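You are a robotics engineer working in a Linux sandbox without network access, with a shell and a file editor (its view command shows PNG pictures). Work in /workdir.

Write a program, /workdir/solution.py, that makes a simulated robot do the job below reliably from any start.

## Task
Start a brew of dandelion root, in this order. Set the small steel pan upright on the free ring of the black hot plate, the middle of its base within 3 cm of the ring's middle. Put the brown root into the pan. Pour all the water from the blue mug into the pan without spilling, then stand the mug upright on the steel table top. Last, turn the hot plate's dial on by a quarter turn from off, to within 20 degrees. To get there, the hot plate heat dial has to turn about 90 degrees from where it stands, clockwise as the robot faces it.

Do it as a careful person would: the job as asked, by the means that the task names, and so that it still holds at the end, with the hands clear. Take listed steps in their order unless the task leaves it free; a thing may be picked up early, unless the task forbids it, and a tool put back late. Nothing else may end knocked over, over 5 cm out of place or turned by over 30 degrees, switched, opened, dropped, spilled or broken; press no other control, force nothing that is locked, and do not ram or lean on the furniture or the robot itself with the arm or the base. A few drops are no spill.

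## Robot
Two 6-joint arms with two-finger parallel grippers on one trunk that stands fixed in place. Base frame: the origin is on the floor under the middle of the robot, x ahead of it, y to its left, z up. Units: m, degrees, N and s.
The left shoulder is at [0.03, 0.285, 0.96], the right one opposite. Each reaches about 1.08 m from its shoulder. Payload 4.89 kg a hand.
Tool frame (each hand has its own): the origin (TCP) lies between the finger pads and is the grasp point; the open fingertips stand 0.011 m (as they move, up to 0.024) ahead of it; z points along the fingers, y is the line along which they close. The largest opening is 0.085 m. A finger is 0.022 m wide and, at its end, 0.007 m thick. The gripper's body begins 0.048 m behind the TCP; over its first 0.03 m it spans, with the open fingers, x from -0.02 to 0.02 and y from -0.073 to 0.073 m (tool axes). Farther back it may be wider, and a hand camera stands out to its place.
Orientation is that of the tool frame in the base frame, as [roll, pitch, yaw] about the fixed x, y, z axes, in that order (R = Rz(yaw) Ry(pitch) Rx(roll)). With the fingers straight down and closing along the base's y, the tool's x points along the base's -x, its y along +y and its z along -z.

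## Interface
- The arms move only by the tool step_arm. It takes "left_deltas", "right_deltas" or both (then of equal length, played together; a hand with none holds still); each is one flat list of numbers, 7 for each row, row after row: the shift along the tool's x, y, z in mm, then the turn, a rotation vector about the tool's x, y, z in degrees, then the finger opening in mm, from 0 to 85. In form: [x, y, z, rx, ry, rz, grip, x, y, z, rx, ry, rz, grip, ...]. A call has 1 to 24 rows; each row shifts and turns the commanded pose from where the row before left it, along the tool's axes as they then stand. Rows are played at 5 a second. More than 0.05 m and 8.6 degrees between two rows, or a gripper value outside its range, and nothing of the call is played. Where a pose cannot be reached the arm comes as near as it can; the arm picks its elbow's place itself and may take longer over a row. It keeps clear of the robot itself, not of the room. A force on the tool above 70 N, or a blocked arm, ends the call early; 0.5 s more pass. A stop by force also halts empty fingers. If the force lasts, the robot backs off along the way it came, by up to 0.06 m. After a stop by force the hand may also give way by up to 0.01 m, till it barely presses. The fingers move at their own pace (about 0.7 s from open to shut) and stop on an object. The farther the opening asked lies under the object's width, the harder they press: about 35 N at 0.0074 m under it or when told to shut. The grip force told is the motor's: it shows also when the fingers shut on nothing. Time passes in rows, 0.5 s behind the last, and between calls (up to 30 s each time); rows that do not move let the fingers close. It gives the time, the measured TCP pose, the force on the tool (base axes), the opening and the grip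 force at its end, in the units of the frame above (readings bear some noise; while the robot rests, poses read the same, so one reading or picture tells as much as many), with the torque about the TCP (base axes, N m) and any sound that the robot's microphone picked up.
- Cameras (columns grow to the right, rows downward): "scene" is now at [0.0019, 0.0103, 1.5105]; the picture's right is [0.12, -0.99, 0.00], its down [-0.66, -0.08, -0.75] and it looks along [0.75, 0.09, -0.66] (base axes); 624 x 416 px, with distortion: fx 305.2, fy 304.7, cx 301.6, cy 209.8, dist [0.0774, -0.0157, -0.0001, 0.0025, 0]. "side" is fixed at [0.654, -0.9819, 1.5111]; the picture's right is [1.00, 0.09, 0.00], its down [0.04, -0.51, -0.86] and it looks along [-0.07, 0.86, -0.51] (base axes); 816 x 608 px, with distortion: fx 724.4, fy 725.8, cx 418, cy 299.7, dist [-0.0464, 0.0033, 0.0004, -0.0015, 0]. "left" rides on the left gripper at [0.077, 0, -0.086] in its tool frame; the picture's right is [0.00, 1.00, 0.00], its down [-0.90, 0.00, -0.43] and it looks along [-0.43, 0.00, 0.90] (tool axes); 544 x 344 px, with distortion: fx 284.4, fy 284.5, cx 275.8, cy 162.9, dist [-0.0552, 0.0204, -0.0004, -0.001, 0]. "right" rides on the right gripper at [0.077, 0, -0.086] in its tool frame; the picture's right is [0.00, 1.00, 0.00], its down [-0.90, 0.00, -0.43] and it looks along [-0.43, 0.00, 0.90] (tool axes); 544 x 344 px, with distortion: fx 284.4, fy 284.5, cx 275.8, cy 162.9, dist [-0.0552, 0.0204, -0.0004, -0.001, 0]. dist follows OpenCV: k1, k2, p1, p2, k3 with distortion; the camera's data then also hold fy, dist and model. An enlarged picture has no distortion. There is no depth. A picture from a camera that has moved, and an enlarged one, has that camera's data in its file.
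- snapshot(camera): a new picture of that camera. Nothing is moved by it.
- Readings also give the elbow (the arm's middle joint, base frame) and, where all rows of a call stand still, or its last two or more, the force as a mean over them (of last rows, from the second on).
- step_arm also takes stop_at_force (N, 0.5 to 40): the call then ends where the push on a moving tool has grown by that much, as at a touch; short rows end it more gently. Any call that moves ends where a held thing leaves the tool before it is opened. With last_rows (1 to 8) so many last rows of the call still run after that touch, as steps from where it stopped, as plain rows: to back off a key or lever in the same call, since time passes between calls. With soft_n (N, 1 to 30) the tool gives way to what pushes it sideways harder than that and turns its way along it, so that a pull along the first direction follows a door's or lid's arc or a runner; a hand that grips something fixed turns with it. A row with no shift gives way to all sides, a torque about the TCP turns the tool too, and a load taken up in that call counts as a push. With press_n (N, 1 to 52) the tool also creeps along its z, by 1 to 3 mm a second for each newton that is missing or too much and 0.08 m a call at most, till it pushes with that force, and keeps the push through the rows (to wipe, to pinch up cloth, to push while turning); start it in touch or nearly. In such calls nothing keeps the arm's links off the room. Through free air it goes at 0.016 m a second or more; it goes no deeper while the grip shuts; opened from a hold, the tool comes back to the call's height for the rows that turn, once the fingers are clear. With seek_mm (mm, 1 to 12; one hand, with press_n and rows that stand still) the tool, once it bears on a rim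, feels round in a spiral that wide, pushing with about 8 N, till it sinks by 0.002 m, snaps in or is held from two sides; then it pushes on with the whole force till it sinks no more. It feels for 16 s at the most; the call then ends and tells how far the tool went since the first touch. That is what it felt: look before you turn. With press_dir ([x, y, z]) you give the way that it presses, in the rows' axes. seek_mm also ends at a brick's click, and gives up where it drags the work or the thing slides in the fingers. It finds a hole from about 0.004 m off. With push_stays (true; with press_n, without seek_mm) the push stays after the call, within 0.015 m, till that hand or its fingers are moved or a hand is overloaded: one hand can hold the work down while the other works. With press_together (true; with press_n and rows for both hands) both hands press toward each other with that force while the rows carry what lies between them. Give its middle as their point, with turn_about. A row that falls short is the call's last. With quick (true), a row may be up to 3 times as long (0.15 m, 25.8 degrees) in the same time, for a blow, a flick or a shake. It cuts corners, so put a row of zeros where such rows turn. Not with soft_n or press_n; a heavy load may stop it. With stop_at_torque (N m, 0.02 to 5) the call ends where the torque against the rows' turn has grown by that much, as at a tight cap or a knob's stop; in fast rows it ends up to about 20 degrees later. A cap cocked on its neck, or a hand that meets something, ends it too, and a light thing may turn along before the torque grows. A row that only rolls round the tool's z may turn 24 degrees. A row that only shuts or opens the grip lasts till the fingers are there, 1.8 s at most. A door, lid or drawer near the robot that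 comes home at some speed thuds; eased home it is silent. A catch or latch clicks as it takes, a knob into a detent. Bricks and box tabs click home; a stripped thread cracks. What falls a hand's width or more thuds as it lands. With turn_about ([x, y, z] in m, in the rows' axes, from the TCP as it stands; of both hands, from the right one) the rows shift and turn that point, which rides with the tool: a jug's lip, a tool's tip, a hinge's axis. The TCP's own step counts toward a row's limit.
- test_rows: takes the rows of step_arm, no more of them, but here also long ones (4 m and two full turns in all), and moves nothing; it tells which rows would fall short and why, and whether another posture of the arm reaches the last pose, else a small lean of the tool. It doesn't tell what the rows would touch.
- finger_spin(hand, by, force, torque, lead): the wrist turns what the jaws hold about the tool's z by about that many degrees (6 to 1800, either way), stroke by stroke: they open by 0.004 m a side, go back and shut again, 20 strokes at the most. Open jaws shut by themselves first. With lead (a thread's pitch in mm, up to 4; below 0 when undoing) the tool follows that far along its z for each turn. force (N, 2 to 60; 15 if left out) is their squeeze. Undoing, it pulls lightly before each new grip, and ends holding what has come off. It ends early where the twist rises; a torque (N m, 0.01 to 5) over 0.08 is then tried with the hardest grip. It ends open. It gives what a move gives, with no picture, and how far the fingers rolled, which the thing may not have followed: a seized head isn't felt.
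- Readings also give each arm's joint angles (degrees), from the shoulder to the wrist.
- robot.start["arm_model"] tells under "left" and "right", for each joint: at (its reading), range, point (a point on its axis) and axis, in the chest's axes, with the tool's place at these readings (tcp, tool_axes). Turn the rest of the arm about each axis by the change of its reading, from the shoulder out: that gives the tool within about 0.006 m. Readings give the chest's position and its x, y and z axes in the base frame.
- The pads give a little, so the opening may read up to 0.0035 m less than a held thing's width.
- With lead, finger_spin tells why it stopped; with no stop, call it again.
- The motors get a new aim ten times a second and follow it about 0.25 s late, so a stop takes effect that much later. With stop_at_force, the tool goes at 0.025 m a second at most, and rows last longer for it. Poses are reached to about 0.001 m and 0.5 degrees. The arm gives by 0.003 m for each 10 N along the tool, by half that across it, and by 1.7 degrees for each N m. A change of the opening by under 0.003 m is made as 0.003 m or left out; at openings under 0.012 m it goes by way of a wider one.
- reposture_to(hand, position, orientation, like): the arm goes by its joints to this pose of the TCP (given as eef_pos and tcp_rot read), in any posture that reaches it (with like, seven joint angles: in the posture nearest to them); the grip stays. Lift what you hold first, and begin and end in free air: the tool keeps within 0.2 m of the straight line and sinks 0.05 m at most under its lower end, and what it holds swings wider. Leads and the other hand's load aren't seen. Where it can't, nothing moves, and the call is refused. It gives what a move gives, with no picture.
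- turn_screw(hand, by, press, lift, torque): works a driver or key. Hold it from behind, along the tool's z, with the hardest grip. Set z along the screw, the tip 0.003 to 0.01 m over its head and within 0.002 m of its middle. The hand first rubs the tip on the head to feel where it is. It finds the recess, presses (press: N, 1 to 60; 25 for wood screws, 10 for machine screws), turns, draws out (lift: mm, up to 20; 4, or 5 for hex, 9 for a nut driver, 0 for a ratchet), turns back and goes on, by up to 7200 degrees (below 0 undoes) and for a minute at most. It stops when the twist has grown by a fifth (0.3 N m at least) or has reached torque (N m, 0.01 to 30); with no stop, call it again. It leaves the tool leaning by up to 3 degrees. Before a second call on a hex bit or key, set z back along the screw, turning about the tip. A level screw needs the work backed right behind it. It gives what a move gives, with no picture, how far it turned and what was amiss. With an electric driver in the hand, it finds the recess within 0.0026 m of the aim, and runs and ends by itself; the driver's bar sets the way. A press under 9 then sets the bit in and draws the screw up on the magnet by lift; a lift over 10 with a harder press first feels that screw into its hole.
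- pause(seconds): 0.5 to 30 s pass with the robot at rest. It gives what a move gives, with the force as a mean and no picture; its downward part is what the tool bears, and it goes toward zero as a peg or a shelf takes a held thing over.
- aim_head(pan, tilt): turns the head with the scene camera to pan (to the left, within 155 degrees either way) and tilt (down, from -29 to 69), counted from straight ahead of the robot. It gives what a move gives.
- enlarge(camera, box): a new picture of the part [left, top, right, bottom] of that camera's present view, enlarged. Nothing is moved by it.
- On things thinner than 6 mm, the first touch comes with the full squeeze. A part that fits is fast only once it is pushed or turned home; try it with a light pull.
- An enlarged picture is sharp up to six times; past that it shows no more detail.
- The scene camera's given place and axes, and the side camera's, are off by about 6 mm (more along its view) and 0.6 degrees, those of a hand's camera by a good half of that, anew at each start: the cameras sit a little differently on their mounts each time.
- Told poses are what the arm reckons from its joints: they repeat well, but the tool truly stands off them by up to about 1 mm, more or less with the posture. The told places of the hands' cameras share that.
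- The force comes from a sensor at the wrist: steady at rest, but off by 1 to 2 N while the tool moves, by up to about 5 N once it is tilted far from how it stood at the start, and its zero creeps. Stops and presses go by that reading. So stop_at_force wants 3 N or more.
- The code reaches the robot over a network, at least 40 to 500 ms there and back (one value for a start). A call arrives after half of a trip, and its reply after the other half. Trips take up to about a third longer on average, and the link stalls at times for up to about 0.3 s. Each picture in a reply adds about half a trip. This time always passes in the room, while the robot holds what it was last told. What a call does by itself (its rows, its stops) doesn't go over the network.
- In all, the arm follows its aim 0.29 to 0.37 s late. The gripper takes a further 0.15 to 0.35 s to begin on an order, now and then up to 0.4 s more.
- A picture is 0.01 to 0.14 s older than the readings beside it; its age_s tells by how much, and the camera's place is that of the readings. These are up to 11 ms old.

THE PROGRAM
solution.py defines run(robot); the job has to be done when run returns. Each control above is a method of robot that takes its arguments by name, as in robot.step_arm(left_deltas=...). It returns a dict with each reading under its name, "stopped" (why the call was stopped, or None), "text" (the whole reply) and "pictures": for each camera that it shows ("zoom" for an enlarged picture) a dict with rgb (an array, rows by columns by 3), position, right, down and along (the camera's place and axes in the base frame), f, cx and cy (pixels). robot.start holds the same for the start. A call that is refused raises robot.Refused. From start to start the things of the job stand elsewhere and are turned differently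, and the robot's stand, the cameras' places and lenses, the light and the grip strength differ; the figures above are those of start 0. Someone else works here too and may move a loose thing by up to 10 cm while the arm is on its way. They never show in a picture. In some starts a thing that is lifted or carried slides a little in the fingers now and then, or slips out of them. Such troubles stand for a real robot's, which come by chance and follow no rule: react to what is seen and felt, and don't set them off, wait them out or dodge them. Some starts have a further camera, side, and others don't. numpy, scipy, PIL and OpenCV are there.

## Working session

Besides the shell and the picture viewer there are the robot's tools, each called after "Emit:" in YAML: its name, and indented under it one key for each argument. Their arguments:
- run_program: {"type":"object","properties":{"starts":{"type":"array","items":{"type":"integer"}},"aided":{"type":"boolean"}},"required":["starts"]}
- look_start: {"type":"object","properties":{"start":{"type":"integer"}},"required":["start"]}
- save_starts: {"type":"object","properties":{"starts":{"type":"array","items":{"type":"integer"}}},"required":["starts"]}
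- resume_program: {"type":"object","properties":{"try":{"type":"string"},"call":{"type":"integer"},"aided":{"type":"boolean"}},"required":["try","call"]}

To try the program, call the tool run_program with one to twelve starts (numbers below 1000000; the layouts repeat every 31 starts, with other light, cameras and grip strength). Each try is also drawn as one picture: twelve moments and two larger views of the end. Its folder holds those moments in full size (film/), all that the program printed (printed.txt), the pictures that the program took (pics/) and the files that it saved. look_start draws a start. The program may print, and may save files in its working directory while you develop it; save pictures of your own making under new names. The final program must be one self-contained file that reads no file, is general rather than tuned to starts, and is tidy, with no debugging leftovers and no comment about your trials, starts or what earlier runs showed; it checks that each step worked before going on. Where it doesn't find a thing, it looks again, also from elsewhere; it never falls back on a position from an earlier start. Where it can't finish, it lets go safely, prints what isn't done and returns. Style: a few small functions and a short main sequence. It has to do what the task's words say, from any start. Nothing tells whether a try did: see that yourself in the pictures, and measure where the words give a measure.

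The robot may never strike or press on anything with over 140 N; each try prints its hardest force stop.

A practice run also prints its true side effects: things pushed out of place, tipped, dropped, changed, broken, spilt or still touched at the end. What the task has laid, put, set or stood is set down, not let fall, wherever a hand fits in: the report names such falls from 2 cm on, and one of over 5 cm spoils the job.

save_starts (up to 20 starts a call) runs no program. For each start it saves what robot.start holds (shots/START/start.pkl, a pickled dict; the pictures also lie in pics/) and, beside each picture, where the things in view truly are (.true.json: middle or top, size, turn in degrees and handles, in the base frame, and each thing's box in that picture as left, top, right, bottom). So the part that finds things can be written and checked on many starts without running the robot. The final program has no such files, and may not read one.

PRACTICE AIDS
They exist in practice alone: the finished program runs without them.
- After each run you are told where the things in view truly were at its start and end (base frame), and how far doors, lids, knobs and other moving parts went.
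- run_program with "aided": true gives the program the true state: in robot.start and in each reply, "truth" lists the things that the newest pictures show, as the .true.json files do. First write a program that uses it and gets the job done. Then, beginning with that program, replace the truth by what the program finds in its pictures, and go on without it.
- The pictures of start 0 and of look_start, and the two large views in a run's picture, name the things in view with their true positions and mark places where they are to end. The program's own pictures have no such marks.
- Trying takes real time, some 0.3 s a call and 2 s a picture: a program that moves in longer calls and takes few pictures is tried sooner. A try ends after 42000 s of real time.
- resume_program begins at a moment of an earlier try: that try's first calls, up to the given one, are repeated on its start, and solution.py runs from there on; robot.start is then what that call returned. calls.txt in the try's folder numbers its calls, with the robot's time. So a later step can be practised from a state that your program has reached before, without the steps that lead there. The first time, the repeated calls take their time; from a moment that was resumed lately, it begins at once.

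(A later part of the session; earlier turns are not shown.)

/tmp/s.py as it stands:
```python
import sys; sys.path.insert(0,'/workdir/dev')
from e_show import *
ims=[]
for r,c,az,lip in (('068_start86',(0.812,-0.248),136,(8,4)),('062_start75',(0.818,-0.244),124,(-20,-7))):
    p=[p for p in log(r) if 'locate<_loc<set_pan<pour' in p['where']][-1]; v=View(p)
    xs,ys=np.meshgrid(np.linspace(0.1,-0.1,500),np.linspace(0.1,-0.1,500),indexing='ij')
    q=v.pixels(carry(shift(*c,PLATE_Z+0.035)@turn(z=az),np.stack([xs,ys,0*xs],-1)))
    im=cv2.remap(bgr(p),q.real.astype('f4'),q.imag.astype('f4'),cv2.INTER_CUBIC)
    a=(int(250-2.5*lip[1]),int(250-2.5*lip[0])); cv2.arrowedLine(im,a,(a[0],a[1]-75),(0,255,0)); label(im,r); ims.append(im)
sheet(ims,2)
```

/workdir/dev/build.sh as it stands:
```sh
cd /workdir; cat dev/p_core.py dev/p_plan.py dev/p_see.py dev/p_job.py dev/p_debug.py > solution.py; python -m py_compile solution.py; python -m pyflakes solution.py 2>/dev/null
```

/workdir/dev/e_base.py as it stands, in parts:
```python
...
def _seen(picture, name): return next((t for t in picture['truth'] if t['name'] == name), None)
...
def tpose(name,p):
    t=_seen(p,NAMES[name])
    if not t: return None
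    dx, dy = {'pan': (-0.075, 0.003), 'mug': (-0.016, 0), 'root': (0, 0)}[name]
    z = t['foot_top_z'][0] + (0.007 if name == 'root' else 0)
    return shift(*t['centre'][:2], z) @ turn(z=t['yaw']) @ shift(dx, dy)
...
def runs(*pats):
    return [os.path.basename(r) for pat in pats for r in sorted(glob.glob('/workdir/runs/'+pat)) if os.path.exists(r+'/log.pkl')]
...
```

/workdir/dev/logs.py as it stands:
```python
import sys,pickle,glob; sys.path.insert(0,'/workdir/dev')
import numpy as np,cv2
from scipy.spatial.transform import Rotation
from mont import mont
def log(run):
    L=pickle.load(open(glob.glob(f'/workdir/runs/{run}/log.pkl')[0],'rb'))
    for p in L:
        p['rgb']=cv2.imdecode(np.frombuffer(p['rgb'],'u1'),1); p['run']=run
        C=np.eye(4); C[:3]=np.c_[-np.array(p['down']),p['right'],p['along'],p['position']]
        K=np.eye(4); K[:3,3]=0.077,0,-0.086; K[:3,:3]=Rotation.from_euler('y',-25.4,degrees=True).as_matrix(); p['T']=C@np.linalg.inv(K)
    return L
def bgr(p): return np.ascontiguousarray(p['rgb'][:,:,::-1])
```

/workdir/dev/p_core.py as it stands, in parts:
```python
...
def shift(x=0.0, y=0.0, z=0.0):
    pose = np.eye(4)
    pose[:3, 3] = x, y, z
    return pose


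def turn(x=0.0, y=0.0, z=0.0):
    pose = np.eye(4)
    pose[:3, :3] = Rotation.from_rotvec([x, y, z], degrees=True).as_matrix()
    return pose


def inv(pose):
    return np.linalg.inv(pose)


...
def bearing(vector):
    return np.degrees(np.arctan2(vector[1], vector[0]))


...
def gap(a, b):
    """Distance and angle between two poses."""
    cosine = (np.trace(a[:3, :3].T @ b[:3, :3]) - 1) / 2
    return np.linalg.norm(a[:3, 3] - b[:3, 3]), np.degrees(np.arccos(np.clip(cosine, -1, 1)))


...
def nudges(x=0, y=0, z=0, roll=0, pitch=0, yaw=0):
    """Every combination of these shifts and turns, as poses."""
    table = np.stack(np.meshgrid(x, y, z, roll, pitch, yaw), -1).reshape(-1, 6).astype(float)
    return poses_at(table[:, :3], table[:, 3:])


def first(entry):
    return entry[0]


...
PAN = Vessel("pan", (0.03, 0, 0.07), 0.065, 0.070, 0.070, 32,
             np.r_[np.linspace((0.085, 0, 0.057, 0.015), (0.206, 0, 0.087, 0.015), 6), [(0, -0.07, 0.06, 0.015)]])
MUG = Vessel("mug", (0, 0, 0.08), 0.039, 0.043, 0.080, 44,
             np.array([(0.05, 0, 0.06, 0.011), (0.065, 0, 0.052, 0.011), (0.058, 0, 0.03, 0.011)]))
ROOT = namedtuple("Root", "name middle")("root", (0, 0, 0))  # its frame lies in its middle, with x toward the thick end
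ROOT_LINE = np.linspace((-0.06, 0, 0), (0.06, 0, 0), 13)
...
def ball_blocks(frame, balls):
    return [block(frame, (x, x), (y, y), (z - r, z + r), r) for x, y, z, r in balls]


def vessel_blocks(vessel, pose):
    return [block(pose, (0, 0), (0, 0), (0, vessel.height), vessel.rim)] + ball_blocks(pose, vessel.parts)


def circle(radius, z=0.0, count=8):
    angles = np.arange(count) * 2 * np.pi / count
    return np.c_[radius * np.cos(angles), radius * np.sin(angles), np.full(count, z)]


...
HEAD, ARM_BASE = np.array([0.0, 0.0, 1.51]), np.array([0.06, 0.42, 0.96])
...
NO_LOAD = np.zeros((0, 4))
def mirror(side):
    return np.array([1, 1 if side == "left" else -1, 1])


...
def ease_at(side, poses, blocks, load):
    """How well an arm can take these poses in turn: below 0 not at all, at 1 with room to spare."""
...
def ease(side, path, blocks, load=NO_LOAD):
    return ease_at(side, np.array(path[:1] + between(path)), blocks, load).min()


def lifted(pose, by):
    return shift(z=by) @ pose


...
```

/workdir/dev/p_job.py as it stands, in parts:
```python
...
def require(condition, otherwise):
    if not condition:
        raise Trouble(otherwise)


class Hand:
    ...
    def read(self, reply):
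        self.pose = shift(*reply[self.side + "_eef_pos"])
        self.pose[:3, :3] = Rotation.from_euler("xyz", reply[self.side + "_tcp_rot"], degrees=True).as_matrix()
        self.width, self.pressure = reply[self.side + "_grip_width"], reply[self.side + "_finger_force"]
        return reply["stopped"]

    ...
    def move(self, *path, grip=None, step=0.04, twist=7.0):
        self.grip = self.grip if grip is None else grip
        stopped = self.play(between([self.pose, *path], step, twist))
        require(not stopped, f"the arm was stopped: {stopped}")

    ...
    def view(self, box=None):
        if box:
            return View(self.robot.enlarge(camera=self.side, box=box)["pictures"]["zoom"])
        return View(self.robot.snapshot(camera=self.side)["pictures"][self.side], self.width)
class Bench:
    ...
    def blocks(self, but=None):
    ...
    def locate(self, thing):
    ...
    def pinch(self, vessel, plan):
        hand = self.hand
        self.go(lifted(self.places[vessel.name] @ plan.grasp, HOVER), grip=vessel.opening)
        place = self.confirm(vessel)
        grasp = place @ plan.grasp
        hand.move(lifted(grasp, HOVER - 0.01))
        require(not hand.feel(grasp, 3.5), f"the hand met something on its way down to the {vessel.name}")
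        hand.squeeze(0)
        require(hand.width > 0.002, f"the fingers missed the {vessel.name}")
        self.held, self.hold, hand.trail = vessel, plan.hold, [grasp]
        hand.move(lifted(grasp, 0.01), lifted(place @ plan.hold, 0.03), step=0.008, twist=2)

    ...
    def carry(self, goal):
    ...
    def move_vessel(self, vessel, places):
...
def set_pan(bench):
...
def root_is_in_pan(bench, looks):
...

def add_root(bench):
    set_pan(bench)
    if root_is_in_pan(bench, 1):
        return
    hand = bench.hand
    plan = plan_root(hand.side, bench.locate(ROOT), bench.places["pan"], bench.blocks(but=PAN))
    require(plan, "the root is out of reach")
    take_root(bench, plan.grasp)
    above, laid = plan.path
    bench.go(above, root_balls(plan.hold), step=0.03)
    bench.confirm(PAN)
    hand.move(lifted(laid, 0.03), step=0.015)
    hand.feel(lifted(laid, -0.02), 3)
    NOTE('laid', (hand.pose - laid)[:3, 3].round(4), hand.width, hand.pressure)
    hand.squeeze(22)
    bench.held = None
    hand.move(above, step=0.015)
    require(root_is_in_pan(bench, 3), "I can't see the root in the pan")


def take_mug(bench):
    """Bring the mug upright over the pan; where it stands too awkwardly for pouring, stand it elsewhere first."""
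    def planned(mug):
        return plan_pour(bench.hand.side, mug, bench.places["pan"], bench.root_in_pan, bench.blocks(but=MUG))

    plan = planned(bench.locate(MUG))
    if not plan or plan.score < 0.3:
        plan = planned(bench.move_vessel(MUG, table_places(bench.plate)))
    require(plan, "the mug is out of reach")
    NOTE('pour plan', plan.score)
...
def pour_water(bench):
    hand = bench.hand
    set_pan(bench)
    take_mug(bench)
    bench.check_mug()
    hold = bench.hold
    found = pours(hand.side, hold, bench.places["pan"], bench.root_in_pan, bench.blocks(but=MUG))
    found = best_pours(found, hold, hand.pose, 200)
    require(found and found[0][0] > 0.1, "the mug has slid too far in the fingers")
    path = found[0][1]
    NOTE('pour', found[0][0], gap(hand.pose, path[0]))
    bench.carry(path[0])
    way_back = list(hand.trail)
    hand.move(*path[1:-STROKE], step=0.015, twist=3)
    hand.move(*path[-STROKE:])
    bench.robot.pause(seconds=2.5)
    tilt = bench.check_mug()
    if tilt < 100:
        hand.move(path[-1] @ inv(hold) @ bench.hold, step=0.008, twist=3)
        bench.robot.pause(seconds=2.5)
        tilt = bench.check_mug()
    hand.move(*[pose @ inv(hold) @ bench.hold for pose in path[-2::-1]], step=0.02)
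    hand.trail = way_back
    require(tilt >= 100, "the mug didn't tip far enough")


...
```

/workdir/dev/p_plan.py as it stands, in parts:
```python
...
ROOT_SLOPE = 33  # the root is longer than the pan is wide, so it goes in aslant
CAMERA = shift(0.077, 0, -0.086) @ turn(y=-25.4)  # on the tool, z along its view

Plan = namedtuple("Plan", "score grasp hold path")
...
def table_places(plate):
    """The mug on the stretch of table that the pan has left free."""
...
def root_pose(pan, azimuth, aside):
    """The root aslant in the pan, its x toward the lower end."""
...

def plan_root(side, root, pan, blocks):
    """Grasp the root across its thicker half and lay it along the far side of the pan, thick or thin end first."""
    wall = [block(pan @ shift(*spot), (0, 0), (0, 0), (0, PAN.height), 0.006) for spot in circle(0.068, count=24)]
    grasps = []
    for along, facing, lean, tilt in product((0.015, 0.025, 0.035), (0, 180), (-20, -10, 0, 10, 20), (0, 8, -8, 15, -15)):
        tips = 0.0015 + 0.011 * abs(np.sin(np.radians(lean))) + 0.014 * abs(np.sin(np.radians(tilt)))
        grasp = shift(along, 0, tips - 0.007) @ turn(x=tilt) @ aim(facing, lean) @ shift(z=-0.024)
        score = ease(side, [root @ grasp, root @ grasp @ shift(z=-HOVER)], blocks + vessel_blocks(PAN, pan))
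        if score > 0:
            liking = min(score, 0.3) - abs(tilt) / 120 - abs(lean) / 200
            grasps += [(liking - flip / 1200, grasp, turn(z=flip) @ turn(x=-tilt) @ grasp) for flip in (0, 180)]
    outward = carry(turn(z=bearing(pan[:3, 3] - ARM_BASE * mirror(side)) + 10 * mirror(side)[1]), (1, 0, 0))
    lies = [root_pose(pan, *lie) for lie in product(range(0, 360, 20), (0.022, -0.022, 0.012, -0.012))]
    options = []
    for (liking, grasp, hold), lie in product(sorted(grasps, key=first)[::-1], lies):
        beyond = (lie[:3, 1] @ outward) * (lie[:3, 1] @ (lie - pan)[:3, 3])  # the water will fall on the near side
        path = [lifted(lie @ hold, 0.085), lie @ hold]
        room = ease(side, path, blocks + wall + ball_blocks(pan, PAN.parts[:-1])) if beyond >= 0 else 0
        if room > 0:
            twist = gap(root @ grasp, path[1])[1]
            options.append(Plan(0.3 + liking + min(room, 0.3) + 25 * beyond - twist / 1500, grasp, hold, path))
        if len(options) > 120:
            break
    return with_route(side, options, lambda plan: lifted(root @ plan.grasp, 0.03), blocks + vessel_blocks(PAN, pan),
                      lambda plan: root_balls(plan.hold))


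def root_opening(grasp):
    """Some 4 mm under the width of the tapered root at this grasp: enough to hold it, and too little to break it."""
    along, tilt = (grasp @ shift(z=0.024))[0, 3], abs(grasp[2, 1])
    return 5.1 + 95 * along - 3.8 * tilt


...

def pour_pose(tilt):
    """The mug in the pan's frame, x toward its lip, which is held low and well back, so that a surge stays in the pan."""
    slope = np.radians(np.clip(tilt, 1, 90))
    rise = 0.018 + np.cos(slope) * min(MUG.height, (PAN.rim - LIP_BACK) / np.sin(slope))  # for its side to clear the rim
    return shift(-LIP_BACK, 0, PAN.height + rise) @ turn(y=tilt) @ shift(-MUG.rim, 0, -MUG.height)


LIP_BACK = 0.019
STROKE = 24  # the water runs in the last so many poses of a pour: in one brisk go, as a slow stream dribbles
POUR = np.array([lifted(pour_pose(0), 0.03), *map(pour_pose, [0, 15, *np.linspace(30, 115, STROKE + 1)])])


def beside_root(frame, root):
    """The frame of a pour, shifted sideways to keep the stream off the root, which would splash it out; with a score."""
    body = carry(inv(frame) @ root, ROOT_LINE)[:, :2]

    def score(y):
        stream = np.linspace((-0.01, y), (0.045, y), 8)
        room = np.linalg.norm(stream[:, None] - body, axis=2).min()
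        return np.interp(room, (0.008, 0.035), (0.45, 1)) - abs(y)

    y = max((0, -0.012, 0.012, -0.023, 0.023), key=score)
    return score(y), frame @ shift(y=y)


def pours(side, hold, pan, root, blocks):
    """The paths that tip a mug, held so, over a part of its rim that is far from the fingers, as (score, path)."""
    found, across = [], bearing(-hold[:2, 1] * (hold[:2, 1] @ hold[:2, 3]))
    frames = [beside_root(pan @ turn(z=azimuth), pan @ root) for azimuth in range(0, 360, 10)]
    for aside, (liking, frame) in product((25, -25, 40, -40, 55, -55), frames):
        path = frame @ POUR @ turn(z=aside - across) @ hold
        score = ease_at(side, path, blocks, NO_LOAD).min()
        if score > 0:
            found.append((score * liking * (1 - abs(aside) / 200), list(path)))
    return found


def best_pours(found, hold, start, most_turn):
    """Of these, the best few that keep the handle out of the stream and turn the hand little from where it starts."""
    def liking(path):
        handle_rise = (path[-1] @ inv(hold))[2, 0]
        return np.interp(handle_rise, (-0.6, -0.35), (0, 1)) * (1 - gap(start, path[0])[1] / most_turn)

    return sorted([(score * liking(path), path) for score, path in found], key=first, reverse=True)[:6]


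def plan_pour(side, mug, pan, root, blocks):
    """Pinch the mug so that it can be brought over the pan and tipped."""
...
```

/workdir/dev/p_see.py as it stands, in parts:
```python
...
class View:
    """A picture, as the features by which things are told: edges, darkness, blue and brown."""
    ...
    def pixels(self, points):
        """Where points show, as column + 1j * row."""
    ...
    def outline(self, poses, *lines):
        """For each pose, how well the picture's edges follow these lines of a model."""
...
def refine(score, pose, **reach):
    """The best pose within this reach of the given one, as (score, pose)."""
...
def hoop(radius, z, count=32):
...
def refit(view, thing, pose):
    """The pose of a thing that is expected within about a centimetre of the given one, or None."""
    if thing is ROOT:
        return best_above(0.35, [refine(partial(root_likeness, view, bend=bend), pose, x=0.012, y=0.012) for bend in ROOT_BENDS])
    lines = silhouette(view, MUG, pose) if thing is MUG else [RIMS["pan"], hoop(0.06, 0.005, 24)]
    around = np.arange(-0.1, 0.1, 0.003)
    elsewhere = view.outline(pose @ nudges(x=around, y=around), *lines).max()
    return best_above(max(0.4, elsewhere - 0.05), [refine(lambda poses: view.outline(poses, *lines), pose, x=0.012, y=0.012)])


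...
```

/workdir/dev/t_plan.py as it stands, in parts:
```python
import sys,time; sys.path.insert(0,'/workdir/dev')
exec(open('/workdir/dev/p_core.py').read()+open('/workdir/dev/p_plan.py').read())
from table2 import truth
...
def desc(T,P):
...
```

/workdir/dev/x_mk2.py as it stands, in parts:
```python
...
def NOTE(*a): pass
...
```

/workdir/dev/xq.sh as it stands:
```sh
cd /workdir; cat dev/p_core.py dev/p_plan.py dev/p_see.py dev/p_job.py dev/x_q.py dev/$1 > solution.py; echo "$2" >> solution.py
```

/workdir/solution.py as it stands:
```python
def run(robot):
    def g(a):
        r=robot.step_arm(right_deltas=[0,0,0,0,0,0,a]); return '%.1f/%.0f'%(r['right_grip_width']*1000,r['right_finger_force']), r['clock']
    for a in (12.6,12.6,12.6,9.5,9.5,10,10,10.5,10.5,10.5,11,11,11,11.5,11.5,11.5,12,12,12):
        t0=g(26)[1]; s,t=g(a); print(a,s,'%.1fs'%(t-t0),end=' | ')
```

```bash
cd /workdir && cp dev/p_plan.py dev/old_plan.py && cp dev/p_job.py dev/old_job.py && python - <<'E'
import re
p=open('dev/p_plan.py').read()
def sub(s,a,b):
    assert s.count(a)==1,(s.count(a),a); return s.replace(a,b)
p=sub(p,'''def plan_root(side, root, pan, blocks):
    """Grasp the root across its thicker half and lay it along the far side of the pan, thick or thin end first."""''',
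'''def stream_room(mug, root):
    """How far the root lies to one side of the line along which a tipped mug pours. Water that hits it gets out."""
    offsets = (carry(root, ROOT_LINE) - mug[:3, 3]) @ turn(z=bearing(mug[:3, 2]))[:3, 1]
    return max(offsets.min(), -offsets.max())


def plan_root(side, root, pan, tipped_mug, blocks):
    """Grasp the root across its thicker half and lay it into the pan beside the coming stream, either end first."""''')
p=sub(p,'''    outward = carry(turn(z=bearing(pan[:3, 3] - ARM_BASE * mirror(side)) + 10 * mirror(side)[1]), (1, 0, 0))
    lies = [root_pose(pan, *lie) for lie in product(range(0, 360, 20), (0.022, -0.022, 0.012, -0.012))]
    options = []
    for (liking, grasp, hold), lie in product(sorted(grasps, key=first)[::-1], lies):
        beyond = (lie[:3, 1] @ outward) * (lie[:3, 1] @ (lie - pan)[:3, 3])  # the water will fall on the near side
        path = [lifted(lie @ hold, 0.085), lie @ hold]
        room = ease(side, path, blocks + wall + ball_blocks(pan, PAN.parts[:-1])) if beyond >= 0 else 0
        if room > 0:
            twist = gap(root @ grasp, path[1])[1]
            options.append(Plan(0.3 + liking + min(room, 0.3) + 25 * beyond - twist / 1500, grasp, hold, path))
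''','''    lies = [root_pose(pan, *lie) for lie in product(range(0, 360, 10), (0.022, -0.022, 0.012, -0.012))]
    lies = sorted(lies, key=partial(stream_room, tipped_mug))[-40:]
    options = []
    for (liking, grasp, hold), lie in product(sorted(grasps, key=first)[::-1], lies):
        path = [lifted(lie @ hold, 0.085), lie @ hold]
        room = ease(side, path, blocks + wall + ball_blocks(pan, PAN.parts[:-1]))
        if room > 0:
            merit = min(room, 0.3) + 25 * stream_room(tipped_mug, lie) - gap(root @ grasp, path[1])[1] / 1500
            options.append(Plan(0.3 + liking + merit, grasp, hold, path))
''')
p=sub(p,'''    """Some 4 mm under the width''','''    """Some 3 mm under the width''')
p=sub(p,"return 5.1 + 95 * along - 3.8 * tilt","return 5.0 + 120 * along - 1.5 * tilt")
a=p.index('def beside_root'); b=p.index('def best_pours')
p=p[:a]+'''def pours(side, hold, pan, root, blocks):
    """The paths that tip a mug, held so, over a part of its rim that is far from the fingers, as (score, path)."""
    found, across = [], bearing(-hold[:2, 1] * (hold[:2, 1] @ hold[:2, 3]))
    for mugs in (pan @ nudges(yaw=range(0, 360, 10))[:, None] @ nudges(y=(0.023, -0.023))).reshape(-1, 1, 4, 4) @ POUR:
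        liking = 1 if root is None else np.interp(stream_room(mugs[-1], pan @ root), (0, 0.035), (0.3, 1))
        for aside in (25, -25, 40, -40, 55, -55):
            path = mugs @ turn(z=aside - across) @ hold
            score = ease_at(side, path, blocks, NO_LOAD).min()
            if score > 0:
                found.append((score * liking * (1 - abs(aside) / 200), list(path)))
    return found


'''+p[b:]
p=sub(p,'''def pour_pose(tilt):''','''def pour_pose(tilt):''')
p=sub(p,'''LIP_BACK = 0.019
STROKE = 24  # the water runs in the last so many poses of a pour: in one brisk go, as a slow stream dribbles
POUR = np.array([lifted(pour_pose(0), 0.03), *map(pour_pose, [0, 15, *np.linspace(30, 115, STROKE + 1)])])
''','''POUR = np.array([lifted(pour_pose(0), 0.03), *map(pour_pose, [0, 15, *np.linspace(30, 115, 25)])])
LEAD_IN, STROKE, REST = slice(1, 4), slice(4, 19), slice(19, None)  # the stroke is brisk, as a slow stream dribbles
''')
p=sub(p,'''CAMERA = shift(''','''LIP_BACK = 0.019  # the mug's lip is held this far short of the pan's middle
CAMERA = shift(''')
open('dev/p_plan.py','w').write(p)

j=open('dev/p_job.py').read()
j=sub(j,'''def add_root(bench):
    set_pan(bench)
    if root_is_in_pan(bench, 1):
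        return
    hand = bench.hand
    plan = plan_root(hand.side, bench.locate(ROOT), bench.places["pan"], bench.blocks(but=PAN))
''','''def pour_from(bench, mug):
    return plan_pour(bench.hand.side, mug, bench.places["pan"], bench.root_in_pan, bench.blocks(but=MUG))


def add_root(bench):
    set_pan(bench)
    if root_is_in_pan(bench, 1):
        return
    hand = bench.hand
    pour = pour_from(bench, bench.locate(MUG)) or pour_from(bench, table_places(bench.plate)[0])
    require(pour, "there is no room to pour into the pan")
    tipped_mug = pour.path[-1] @ inv(pour.hold)
    plan = plan_root(hand.side, bench.locate(ROOT), bench.places["pan"], tipped_mug, bench.blocks(but=PAN))
''')
j=sub(j,'''    def planned(mug):
        return plan_pour(bench.hand.side, mug, bench.places["pan"], bench.root_in_pan, bench.blocks(but=MUG))

    plan = planned(bench.locate(MUG))
    if not plan or plan.score < 0.3:
        plan = planned(bench.move_vessel(MUG, table_places(bench.plate)))
''','''    plan = pour_from(bench, bench.locate(MUG))
    if not plan or plan.score < 0.3:
        plan = pour_from(bench, bench.move_vessel(MUG, table_places(bench.plate)))
''')
j=sub(j,'''    hand.move(*path[1:-STROKE], step=0.015, twist=3)
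    hand.move(*path[-STROKE:])
    bench.robot.pause(seconds=2.5)
''','''    hand.move(*path[LEAD_IN], step=0.015, twist=3)
    for part in (STROKE, REST):
        hand.move(*path[part])
        bench.robot.pause(seconds=1 if part is STROKE else 2.5)
''')
j=sub(j,"NOTE('pour', found[0][0], gap(hand.pose, path[0]))","NOTE('pour', found[0][0], gap(hand.pose, path[0])[1], 'room', stream_room(path[-1] @ inv(hold), bench.places['pan'] @ bench.root_in_pan))")
open('dev/p_job.py','w').write(j)
E
cat dev/t_plan.py
```

```text
import sys,time; sys.path.insert(0,'/workdir/dev')
exec(open('/workdir/dev/p_core.py').read()+open('/workdir/dev/p_plan.py').read())
from table2 import truth
def heading(p): return bearing(p[:3,0])
def layout(s):
    th=truth(s); dl=th['hot plate heat dial']; yaw=round(np.degrees(np.arctan2(-dl['axis'][1],-dl['axis'][0])))
    T=shift(*dl['centre'][:2])@turn(z=yaw)@shift(0.196,0.08)
    f=lambda t,dx,dy=0,z=0.9:shift(*t['centre'][:2],z)@turn(z=t['yaw'])@shift(dx,dy)
    return T,f(th['milk pan'],-0.075,0.003),f(th['enamel mug'],-0.016),f(th['dandelion root'],0,0,0.907)
def desc(T,P):
    P=inv(T)@P; y=P[:3,1]; az=np.degrees(np.arctan2(-y[0],y[1])); z=(turn(z=-az)@P)[:3,2]
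    return 'az%4.0f ln%3.0f tl%3.0f'%(az,np.degrees(np.arctan2(z[0],-z[2])),np.degrees(np.arcsin(y[2])))
if __name__=='__main__':
  for s in (range(31) if len(sys.argv)<2 else map(int,sys.argv[1:])):
    t0=time.time()
    T,pan,mug,root=layout(s); B=[block(T,*f) for f in FURNITURE]+[block(np.eye(4),*f) for f in TRUNK]
    side='left' if T[1,3]>0 else 'right'
    o={'left':'right','right':'left'}[side]; B+=arm_blocks(o,parked(o))
    p=plan_carry(side,PAN,pan,ring_places(T),B+vessel_blocks(MUG,mug)); line='%2d pan '%s
    if not p: print(line.replace(' tl  0','').replace(' tl -0',''),'NONE'); continue
    on=p.path[-1]@inv(p.hold); line+='%.2f at%4.0f%s ->%4.0f'%(p.score,np.degrees(np.arctan2(p.grasp[1,3],p.grasp[0,3])),desc(T,pan@p.grasp)[6:12],heading(inv(T)@on))
    r=plan_root(side,root,on,B+vessel_blocks(MUG,mug)); laid=r.path[-1]@inv(r.hold) if r else on
    line+=' | root '+('%.2f %s at %.3f > %s'%(r.score,desc(T,root@r.grasp),(r.hold@shift(z=0.024))[0,3],desc(T,r.path[-1])) if r else 'NONE')
    m=plan_pour(side,mug,on,inv(on)@laid,B)
    if m:
        M=m.path[-1]@inv(m.hold); lip=carry(M,circle(.043,.08,360)); lip=lip[lip[:,2].argmin()]; F=shift(*lip)@turn(z=bearing(M[:3,2])); R=inv(F)@laid; B_=carry(R,ROOT_LINE)
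        line+=' off %.0f flip %d pour az %.0f clear %.0f'%((inv(laid)@on)[1,3]*1000,r.hold[0,3]<0,bearing(M[:3,2]),1000*min(np.hypot(B_[:,0]-x,B_[:,1]).min() for x in np.linspace(0.008,0.06,6)))
    line+=' | mug '+('%.2f %s > %s'%(m.score,desc(T,mug@m.grasp),desc(T,m.path[0])) if m else 'NONE')
    if not m or m.score<0.3:
        c=plan_carry(side,MUG,mug,table_places(T),B+vessel_blocks(PAN,on)); 
        if c: m=plan_pour(side,c.path[-1]@inv(c.hold),on,inv(on)@laid,B); line+=' STAGE %.2f %s then %.2f'%(c.score,desc(T,mug@c.grasp),m.score)
        else: line+=' STAGE NONE'
    #line+=' | dial %.2f'%ease(side,[dial_pose(T,a) for a in(-45,0,45)],B[:1]+B[4:]+vessel_blocks(PAN,on)+vessel_blocks(MUG,mug))
    print(line.replace(' tl  0','').replace(' tl -0',''),'%.0fs'%(time.time()-t0),flush=True)
```

```bash
cd /workdir && sed -i 's/Water that hits it gets out\./Water that hits it may splash out./' dev/p_plan.py && python - <<'E'
t=open('dev/t_plan.py').read()
t=t.replace("    r=plan_root(side,root,on,B+vessel_blocks(MUG,mug));","    m0=plan_pour(side,mug,on,None,B); M0=m0.path[-1]@inv(m0.hold); line='%2d pre %.2f az%4.0f'%(s,m0.score,bearing(M0[:3,2]))\n    r=plan_root(side,root,on,M0,B+vessel_blocks(MUG,mug));")
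t=t.replace("1000*min(np.hypot(B_[:,0]-x,B_[:,1]).min() for x in np.linspace(0.008,0.06,6))","1000*stream_room(M,laid)")
t=t.replace("('%.2f %s at %.3f > %s'%(r.score,desc(T,root@r.grasp),(r.hold@shift(z=0.024))[0,3],desc(T,r.path[-1]))","('%.2f%s at %.0f'%(r.score,desc(T,root@r.grasp)[6:],1000*(r.hold@shift(z=0.024))[0,3])")
t=t.replace("('%.2f %s > %s'%(m.score,desc(T,mug@m.grasp),desc(T,m.path[0]))","('%.2f'%(m.score)").replace(" flip %d pour az"," az").replace("r.hold[0,3]<0,","")
open('dev/t_plan.py','w').write(t)
E
(OMP_NUM_THREADS=1 python dev/t_plan.py $(seq 0 15) > /tmp/a.txt 2>&1 & OMP_NUM_THREADS=1 python dev/t_plan.py $(seq 16 30) > /tmp/b.txt 2>&1; wait); cat /tmp/a.txt /tmp/b.txt
```

```text
 0 pre 0.72 az 115 | root 1.37 ln-10 at 15 off 12 az 115 clear 35 | mug 0.72 7s
 1 pre 0.74 az 130 | root 1.64 ln  0 at -35 off 22 az 130 clear 45 | mug 0.74 8s
 2 pre 0.63 az -95 | root 1.70 ln-20 at 15 off -22 az -95 clear 45 | mug 0.63 6s
 3 pre 0.61 az-100 | root 1.70 ln-20 at 15 off -22 az -100 clear 45 | mug 0.61 8s
 4 pre 0.63 az 140 | root 1.67 ln-20 at 15 off 22 az 140 clear 45 | mug 0.63 7s
 5 pre 0.73 az 125 | root 1.75 ln  0 tl -8 at -25 off 22 az 125 clear 45 | mug 0.73 7s
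 6 pre 0.72 az 120 | root 1.59 ln-20 at 15 off 22 az 120 clear 45 | mug 0.72 7s
 7 pre 0.67 az-110 | root 1.67 ln-20 at 15 off -22 az -110 clear 45 | mug 0.67 7s
 8 pre 0.54 az 125 | root 1.61 ln 20 at 15 off 22 az 125 clear 45 | mug 0.54 7s
 9 pre 0.74 az 130 | root 1.70 ln  0 at -35 off 22 az 130 clear 45 | mug 0.74 8s
10 pre 0.65 az 125 | root 1.63 ln-20 at 15 off 22 az 125 clear 45 | mug 0.65 7s
11 pre 0.72 az 120 | root 1.67 ln-20 at 15 off 22 az 120 clear 45 | mug 0.72 7s
12 pre 0.65 az 135 | root 1.63 ln-21 tl 15 at 15 off 22 az 135 clear 45 | mug 0.65 6s
13 pre 0.72 az 120 | root 1.67 ln-20 at 15 off 22 az 120 clear 45 | mug 0.72 6s
14 pre 0.78 az -75 | root 1.64 ln-20 at 15 off -22 az -75 clear 45 | mug 0.78 14s
15 pre 0.68 az 135 | root 1.70 ln-20 at 15 off 22 az 135 clear 45 | mug 0.68 7s
16 pre 0.62 az-100 | root 1.49 ln-20 at 15 off -12 az -100 clear 35 | mug 0.62 6s
17 pre 0.65 az 125 | root 1.73 ln  0 at -35 off 22 az 125 clear 45 | mug 0.65 7s
18 pre 0.50 az-100 | root 1.70 ln-20 at 15 off -22 az -100 clear 45 | mug 0.50 6s
19 pre 0.63 az-110 | root 1.66 ln-20 at 15 off -22 az -110 clear 45 | mug 0.63 8s
20 pre 0.52 az 125 | root 1.58 ln 20 at 15 off 22 az 125 clear 45 | mug 0.52 8s
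21 pre 0.63 az-110 | root 1.67 ln 20 tl  8 at 15 off -22 az -110 clear 45 | mug 0.63 8s
22 pre 0.72 az 125 | root 1.58 ln-20 at 15 off 22 az 125 clear 45 | mug 0.72 8s
23 pre 0.74 az 130 | root 1.70 ln-20 at 15 off 22 az 130 clear 45 | mug 0.74 6s
24 pre 0.72 az-110 | root 1.62 ln-20 at 15 off -22 az -110 clear 45 | mug 0.72 8s
25 pre 0.63 az -95 | root 1.69 ln-20 at 15 off -22 az -95 clear 45 | mug 0.63 6s
26 pre 0.73 az 140 | root 1.60 ln-20 tl -8 at 15 off 22 az 140 clear 45 | mug 0.73 6s
27 pre 0.72 az 155 | root 1.69 ln-20 at 15 off 22 az 155 clear 45 | mug 0.72 9s
28 pre 0.63 az-110 | root 1.69 ln-20 at 15 off -22 az -110 clear 45 | mug 0.63 7s
29 pre 0.53 az  -5 | root 1.67 ln 10 at -35 off 22 az -5 clear 45 | mug 0.53 15s
30 pre 0.63 az -95 | root 1.42 ln-10 at 15 off -12 az -95 clear 35 | mug 0.63 8s
```

```bash
cd /workdir && for r in 094_start98 094_start104 094_start107; do echo == $r; grep -B7 -A5 "again" runs/$r/debug.txt | cut -c1-130; done
```

```text
== 094_start98
  . fit 1.33 @ find_plate<find_plate
  . pan 1.07 1.33 0.0128 @ guesses<set_pan
  . mug 1.34 0.69 0.36 @ guesses<set_pan
  . pan 0.97 0.68 0.0461 @ locate<_loc<set_pan
  = pan 0.099 0.280 0.900 180 err 4 -0 0
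      truth milk pan (0.843, 0.08, 0.949, 180, 0) at play<move<go<pinch<move_vessel<set_pan
  . fit 0.24 @ confirm<pinch<move_vessel
the pan seems to have been moved. I'll try again.
  . pan 1.09 0.54 0.05 @ locate<_loc<set_pan
  = pan 0.052 0.322 0.900 180 err 4 -0 0
  . fit 0.83 @ confirm<pinch<move_vessel
      truth milk pan (0.843, 0.081, 0.949, -180, 0) at play<squeeze<pinch<move_vessel<set_pan
      truth milk pan (0.84, 0.076, 0.975, -178, 2) at play<move<pinch<move_vessel<set_pan
== 094_start104
  . fit 1.05 @ confirm<take_root<add_root
  . root touch -0.001 tilt 0.0 @ take_root<add_root
      truth dandelion root (0.573, -0.038, 0.908, 94, 1) at play<squeeze<take_root<add_root
  . root grip 0.012 18.3 8.43 @ take_root<add_root
      truth dandelion root (0.571, -0.037, 0.938, 93, 0) at play<move<take_root<add_root
      truth dandelion root (0.848, -0.197, 1.095, 76, 34) at play<move<go<add_root
  . fit 0.47 @ confirm<add_root
the pan seems to have been moved. I'll try again.
      truth dandelion root (0.626, 0.011, 1.112, 94, 1) at play<let_go
      truth dandelion root (0.572, -0.034, 0.936, 94, 2) at play<let_go
      truth dandelion root (0.574, -0.034, 0.908, 95, 0) at play<feel<let_go
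  . pan 1.19 0.63 0.0113 @ locate<_loc<set_pan
  = pan 0.004 0.002 0.965 -126 err -1 1 -1
== 094_start107
  . fit 1.45 @ find_plate<find_plate
  . pan 0.9 1.34 0.0084 @ guesses<set_pan
  . mug 1.3 0.62 0.42 @ guesses<set_pan
  . pan 0.86 1.12 -0.0187 @ locate<_loc<set_pan
  = pan 0.120 0.302 0.900 -179 err -1 -1 1
      truth milk pan (0.675, -0.507, 0.949, 136, 0) at play<move<go<pinch<move_vessel<set_pan
  . fit 0.08 @ confirm<pinch<move_vessel
the pan seems to have been moved. I'll try again.
  . pan 0.95 1.36 0.0081 @ locate<_loc<set_pan
  = pan 0.045 0.318 0.900 -179 err 2 -1 0
  . fit 0.63 @ confirm<pinch<move_vessel
      truth milk pan (0.677, -0.507, 0.949, 135, 1) at play<squeeze<pinch<move_vessel<set_pan
      truth milk pan (0.676, -0.507, 0.982, 136, 2) at play<move<pinch<move_vessel<set_pan
```

```bash
cd /workdir && cat dev/e_conf.py | head -30; cat > dev/e_c2.py <<'E'
from e_show import *
from e_base import _seen
ims=[]
for r in runs(*sys.argv[1:]):
  for p in log(r):
    if 'confirm<add_root' in p['where'] and _seen(p,'milk pan'):
        v=View(p,p['width']); P=tpose('pan',p); lines=[RIMS['pan'],hoop(0.06,0.005,24)]
        s,_=refine(lambda q:v.outline(q,*lines),P,x=0.012,y=0.012); a=np.arange(-0.1,0.1,0.003); Q=P@nudges(x=a,y=a); sc=v.outline(Q,*lines)
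        far=np.linalg.norm(Q[:,:2,3]-P[:2,3],axis=1)>0.02
        print('%s %.2f/%.2f'%(r[9:],s,sc[far].max()),end=' | ')
        if s<sc[far].max()+0.1:
            im=p['rgb'][:,:,::-1].copy()
            for pose,c in ((P,(0,255,0)),(Q[far][sc[far].argmax()],(0,0,255))):
                for l in lines:
                    for q in v.pixels(carry(pose,l)): cv2.circle(im,(int(q.real),int(q.imag)),1,c,-1)
            ims.append(im)
if ims: cv2.imwrite('/workdir/dev/m1.jpg',np.hstack(ims[:2]))
E
python dev/e_c2.py '094*' '079*'
```

```text
from e_show import *
S={}; wide=np.arange(-0.102,0.103,0.003); G=nudges(x=wide,y=wide); D=np.linalg.norm(G[:,:3,3],axis=1)
for r in runs(*sys.argv[1:]):
  for p in log(r):
    k=next((k for k in('confirm<add_root','root_is_in_pan','confirm<pinch<move_vessel<set','confirm<pinch<take_mug') if k in p['where']),None)
    if k:
        ves=MUG if 'mug' in k else PAN
        v=View(p,p['width']); t=tpose(ves.name,p)
        if t is None or np.hypot(*carry(inv(t),v.eye)[:2])>0.3: continue
        row=[]; sil=silhouette(v,ves,t)
        for lines in [sil]+[[RIMS[ves.name],hoop(rr*ves.wall/0.065,0.005,24)] for rr in (0.058,0.060)]+[sil[:2]+[hoop(0.059*ves.wall/0.065,0.005,24)]]:
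            f=lambda poses:v.outline(poses,*lines)
            s,P=refine(f,t,x=0.012,y=0.012)
            row+=[s,s-f(P@G)[D>0.02].max()]
        S.setdefault(k,[]).append(row)
for k,a in S.items():
    a=np.array(a); print(k,len(a)); print(np.percentile(a,[0,3,10,50],axis=0).round(2))
102 0.67/0.38 | 103 0.72/0.33 | 104 0.46/0.40 | 104 0.71/0.34 | 105 0.52/0.45 | 106 0.66/0.31 | 107 0.78/0.44 | 108 0.77/0.32 | 109 0.59/0.56 | 110 0.79/0.38 | 111 0.50/0.50 | 90 0.56/0.32 | 98 0.92/0.34 | 100 0.72/0.30 | 101 0.81/0.39 | 90 0.61/0.25 | 91 0.78/0.48 | 92 0.76/0.52 | 93 0.66/0.48 | 94 0.72/0.31 | 95 0.77/0.36 | 96 0.79/0.44 | 97 0.83/0.42 | 98 0.76/0.57 | 98 0.72/0.60 | 99 0.87/0.41 | 
```

View /workdir/dev/m1.jpg

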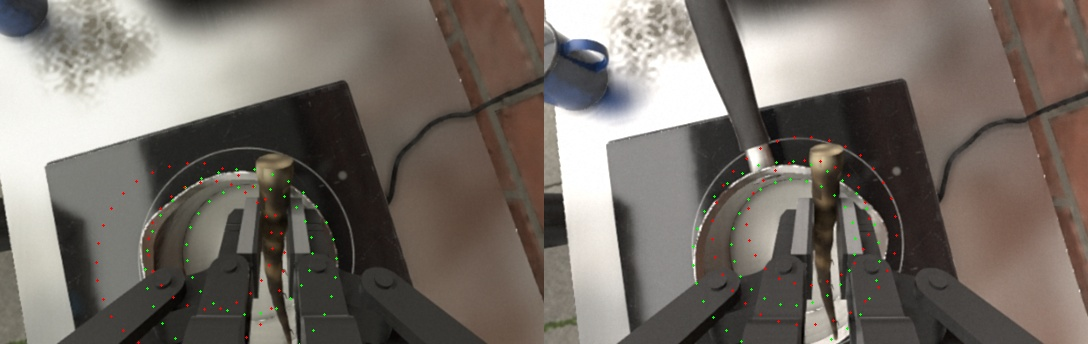

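```bash
cd /workdir && python - <<'E'
p=open('dev/p_see.py').read()
a='''    around = np.arange(-0.1, 0.1, 0.003)
    elsewhere = view.outline(pose @ nudges(x=around, y=around), *lines).max()
'''
b='''    around = nudges(x=np.arange(-0.1, 0.1, 0.003), y=np.arange(-0.1, 0.1, 0.003))
    elsewhere = view.outline(pose @ around[np.linalg.norm(around[:, :3, 3], axis=1) > 0.02], *lines).max()
'''
assert a in p; open('dev/p_see.py','w').write(p.replace(a,b))
j=open('dev/p_job.py').read()
j=j.replace('''        require(hand.width > 0.002, f"the fingers missed the {vessel.name}")''','''        NOTE('pinched', hand.width, hand.pressure)
        require(hand.width > 0.002, f"the fingers missed the {vessel.name}")''')
open('dev/p_job.py','w').write(j)
E
sh dev/build.sh; python -c "import ast;ast.parse(open('/workdir/solution.py').read())"
```

```text
(no output)
```

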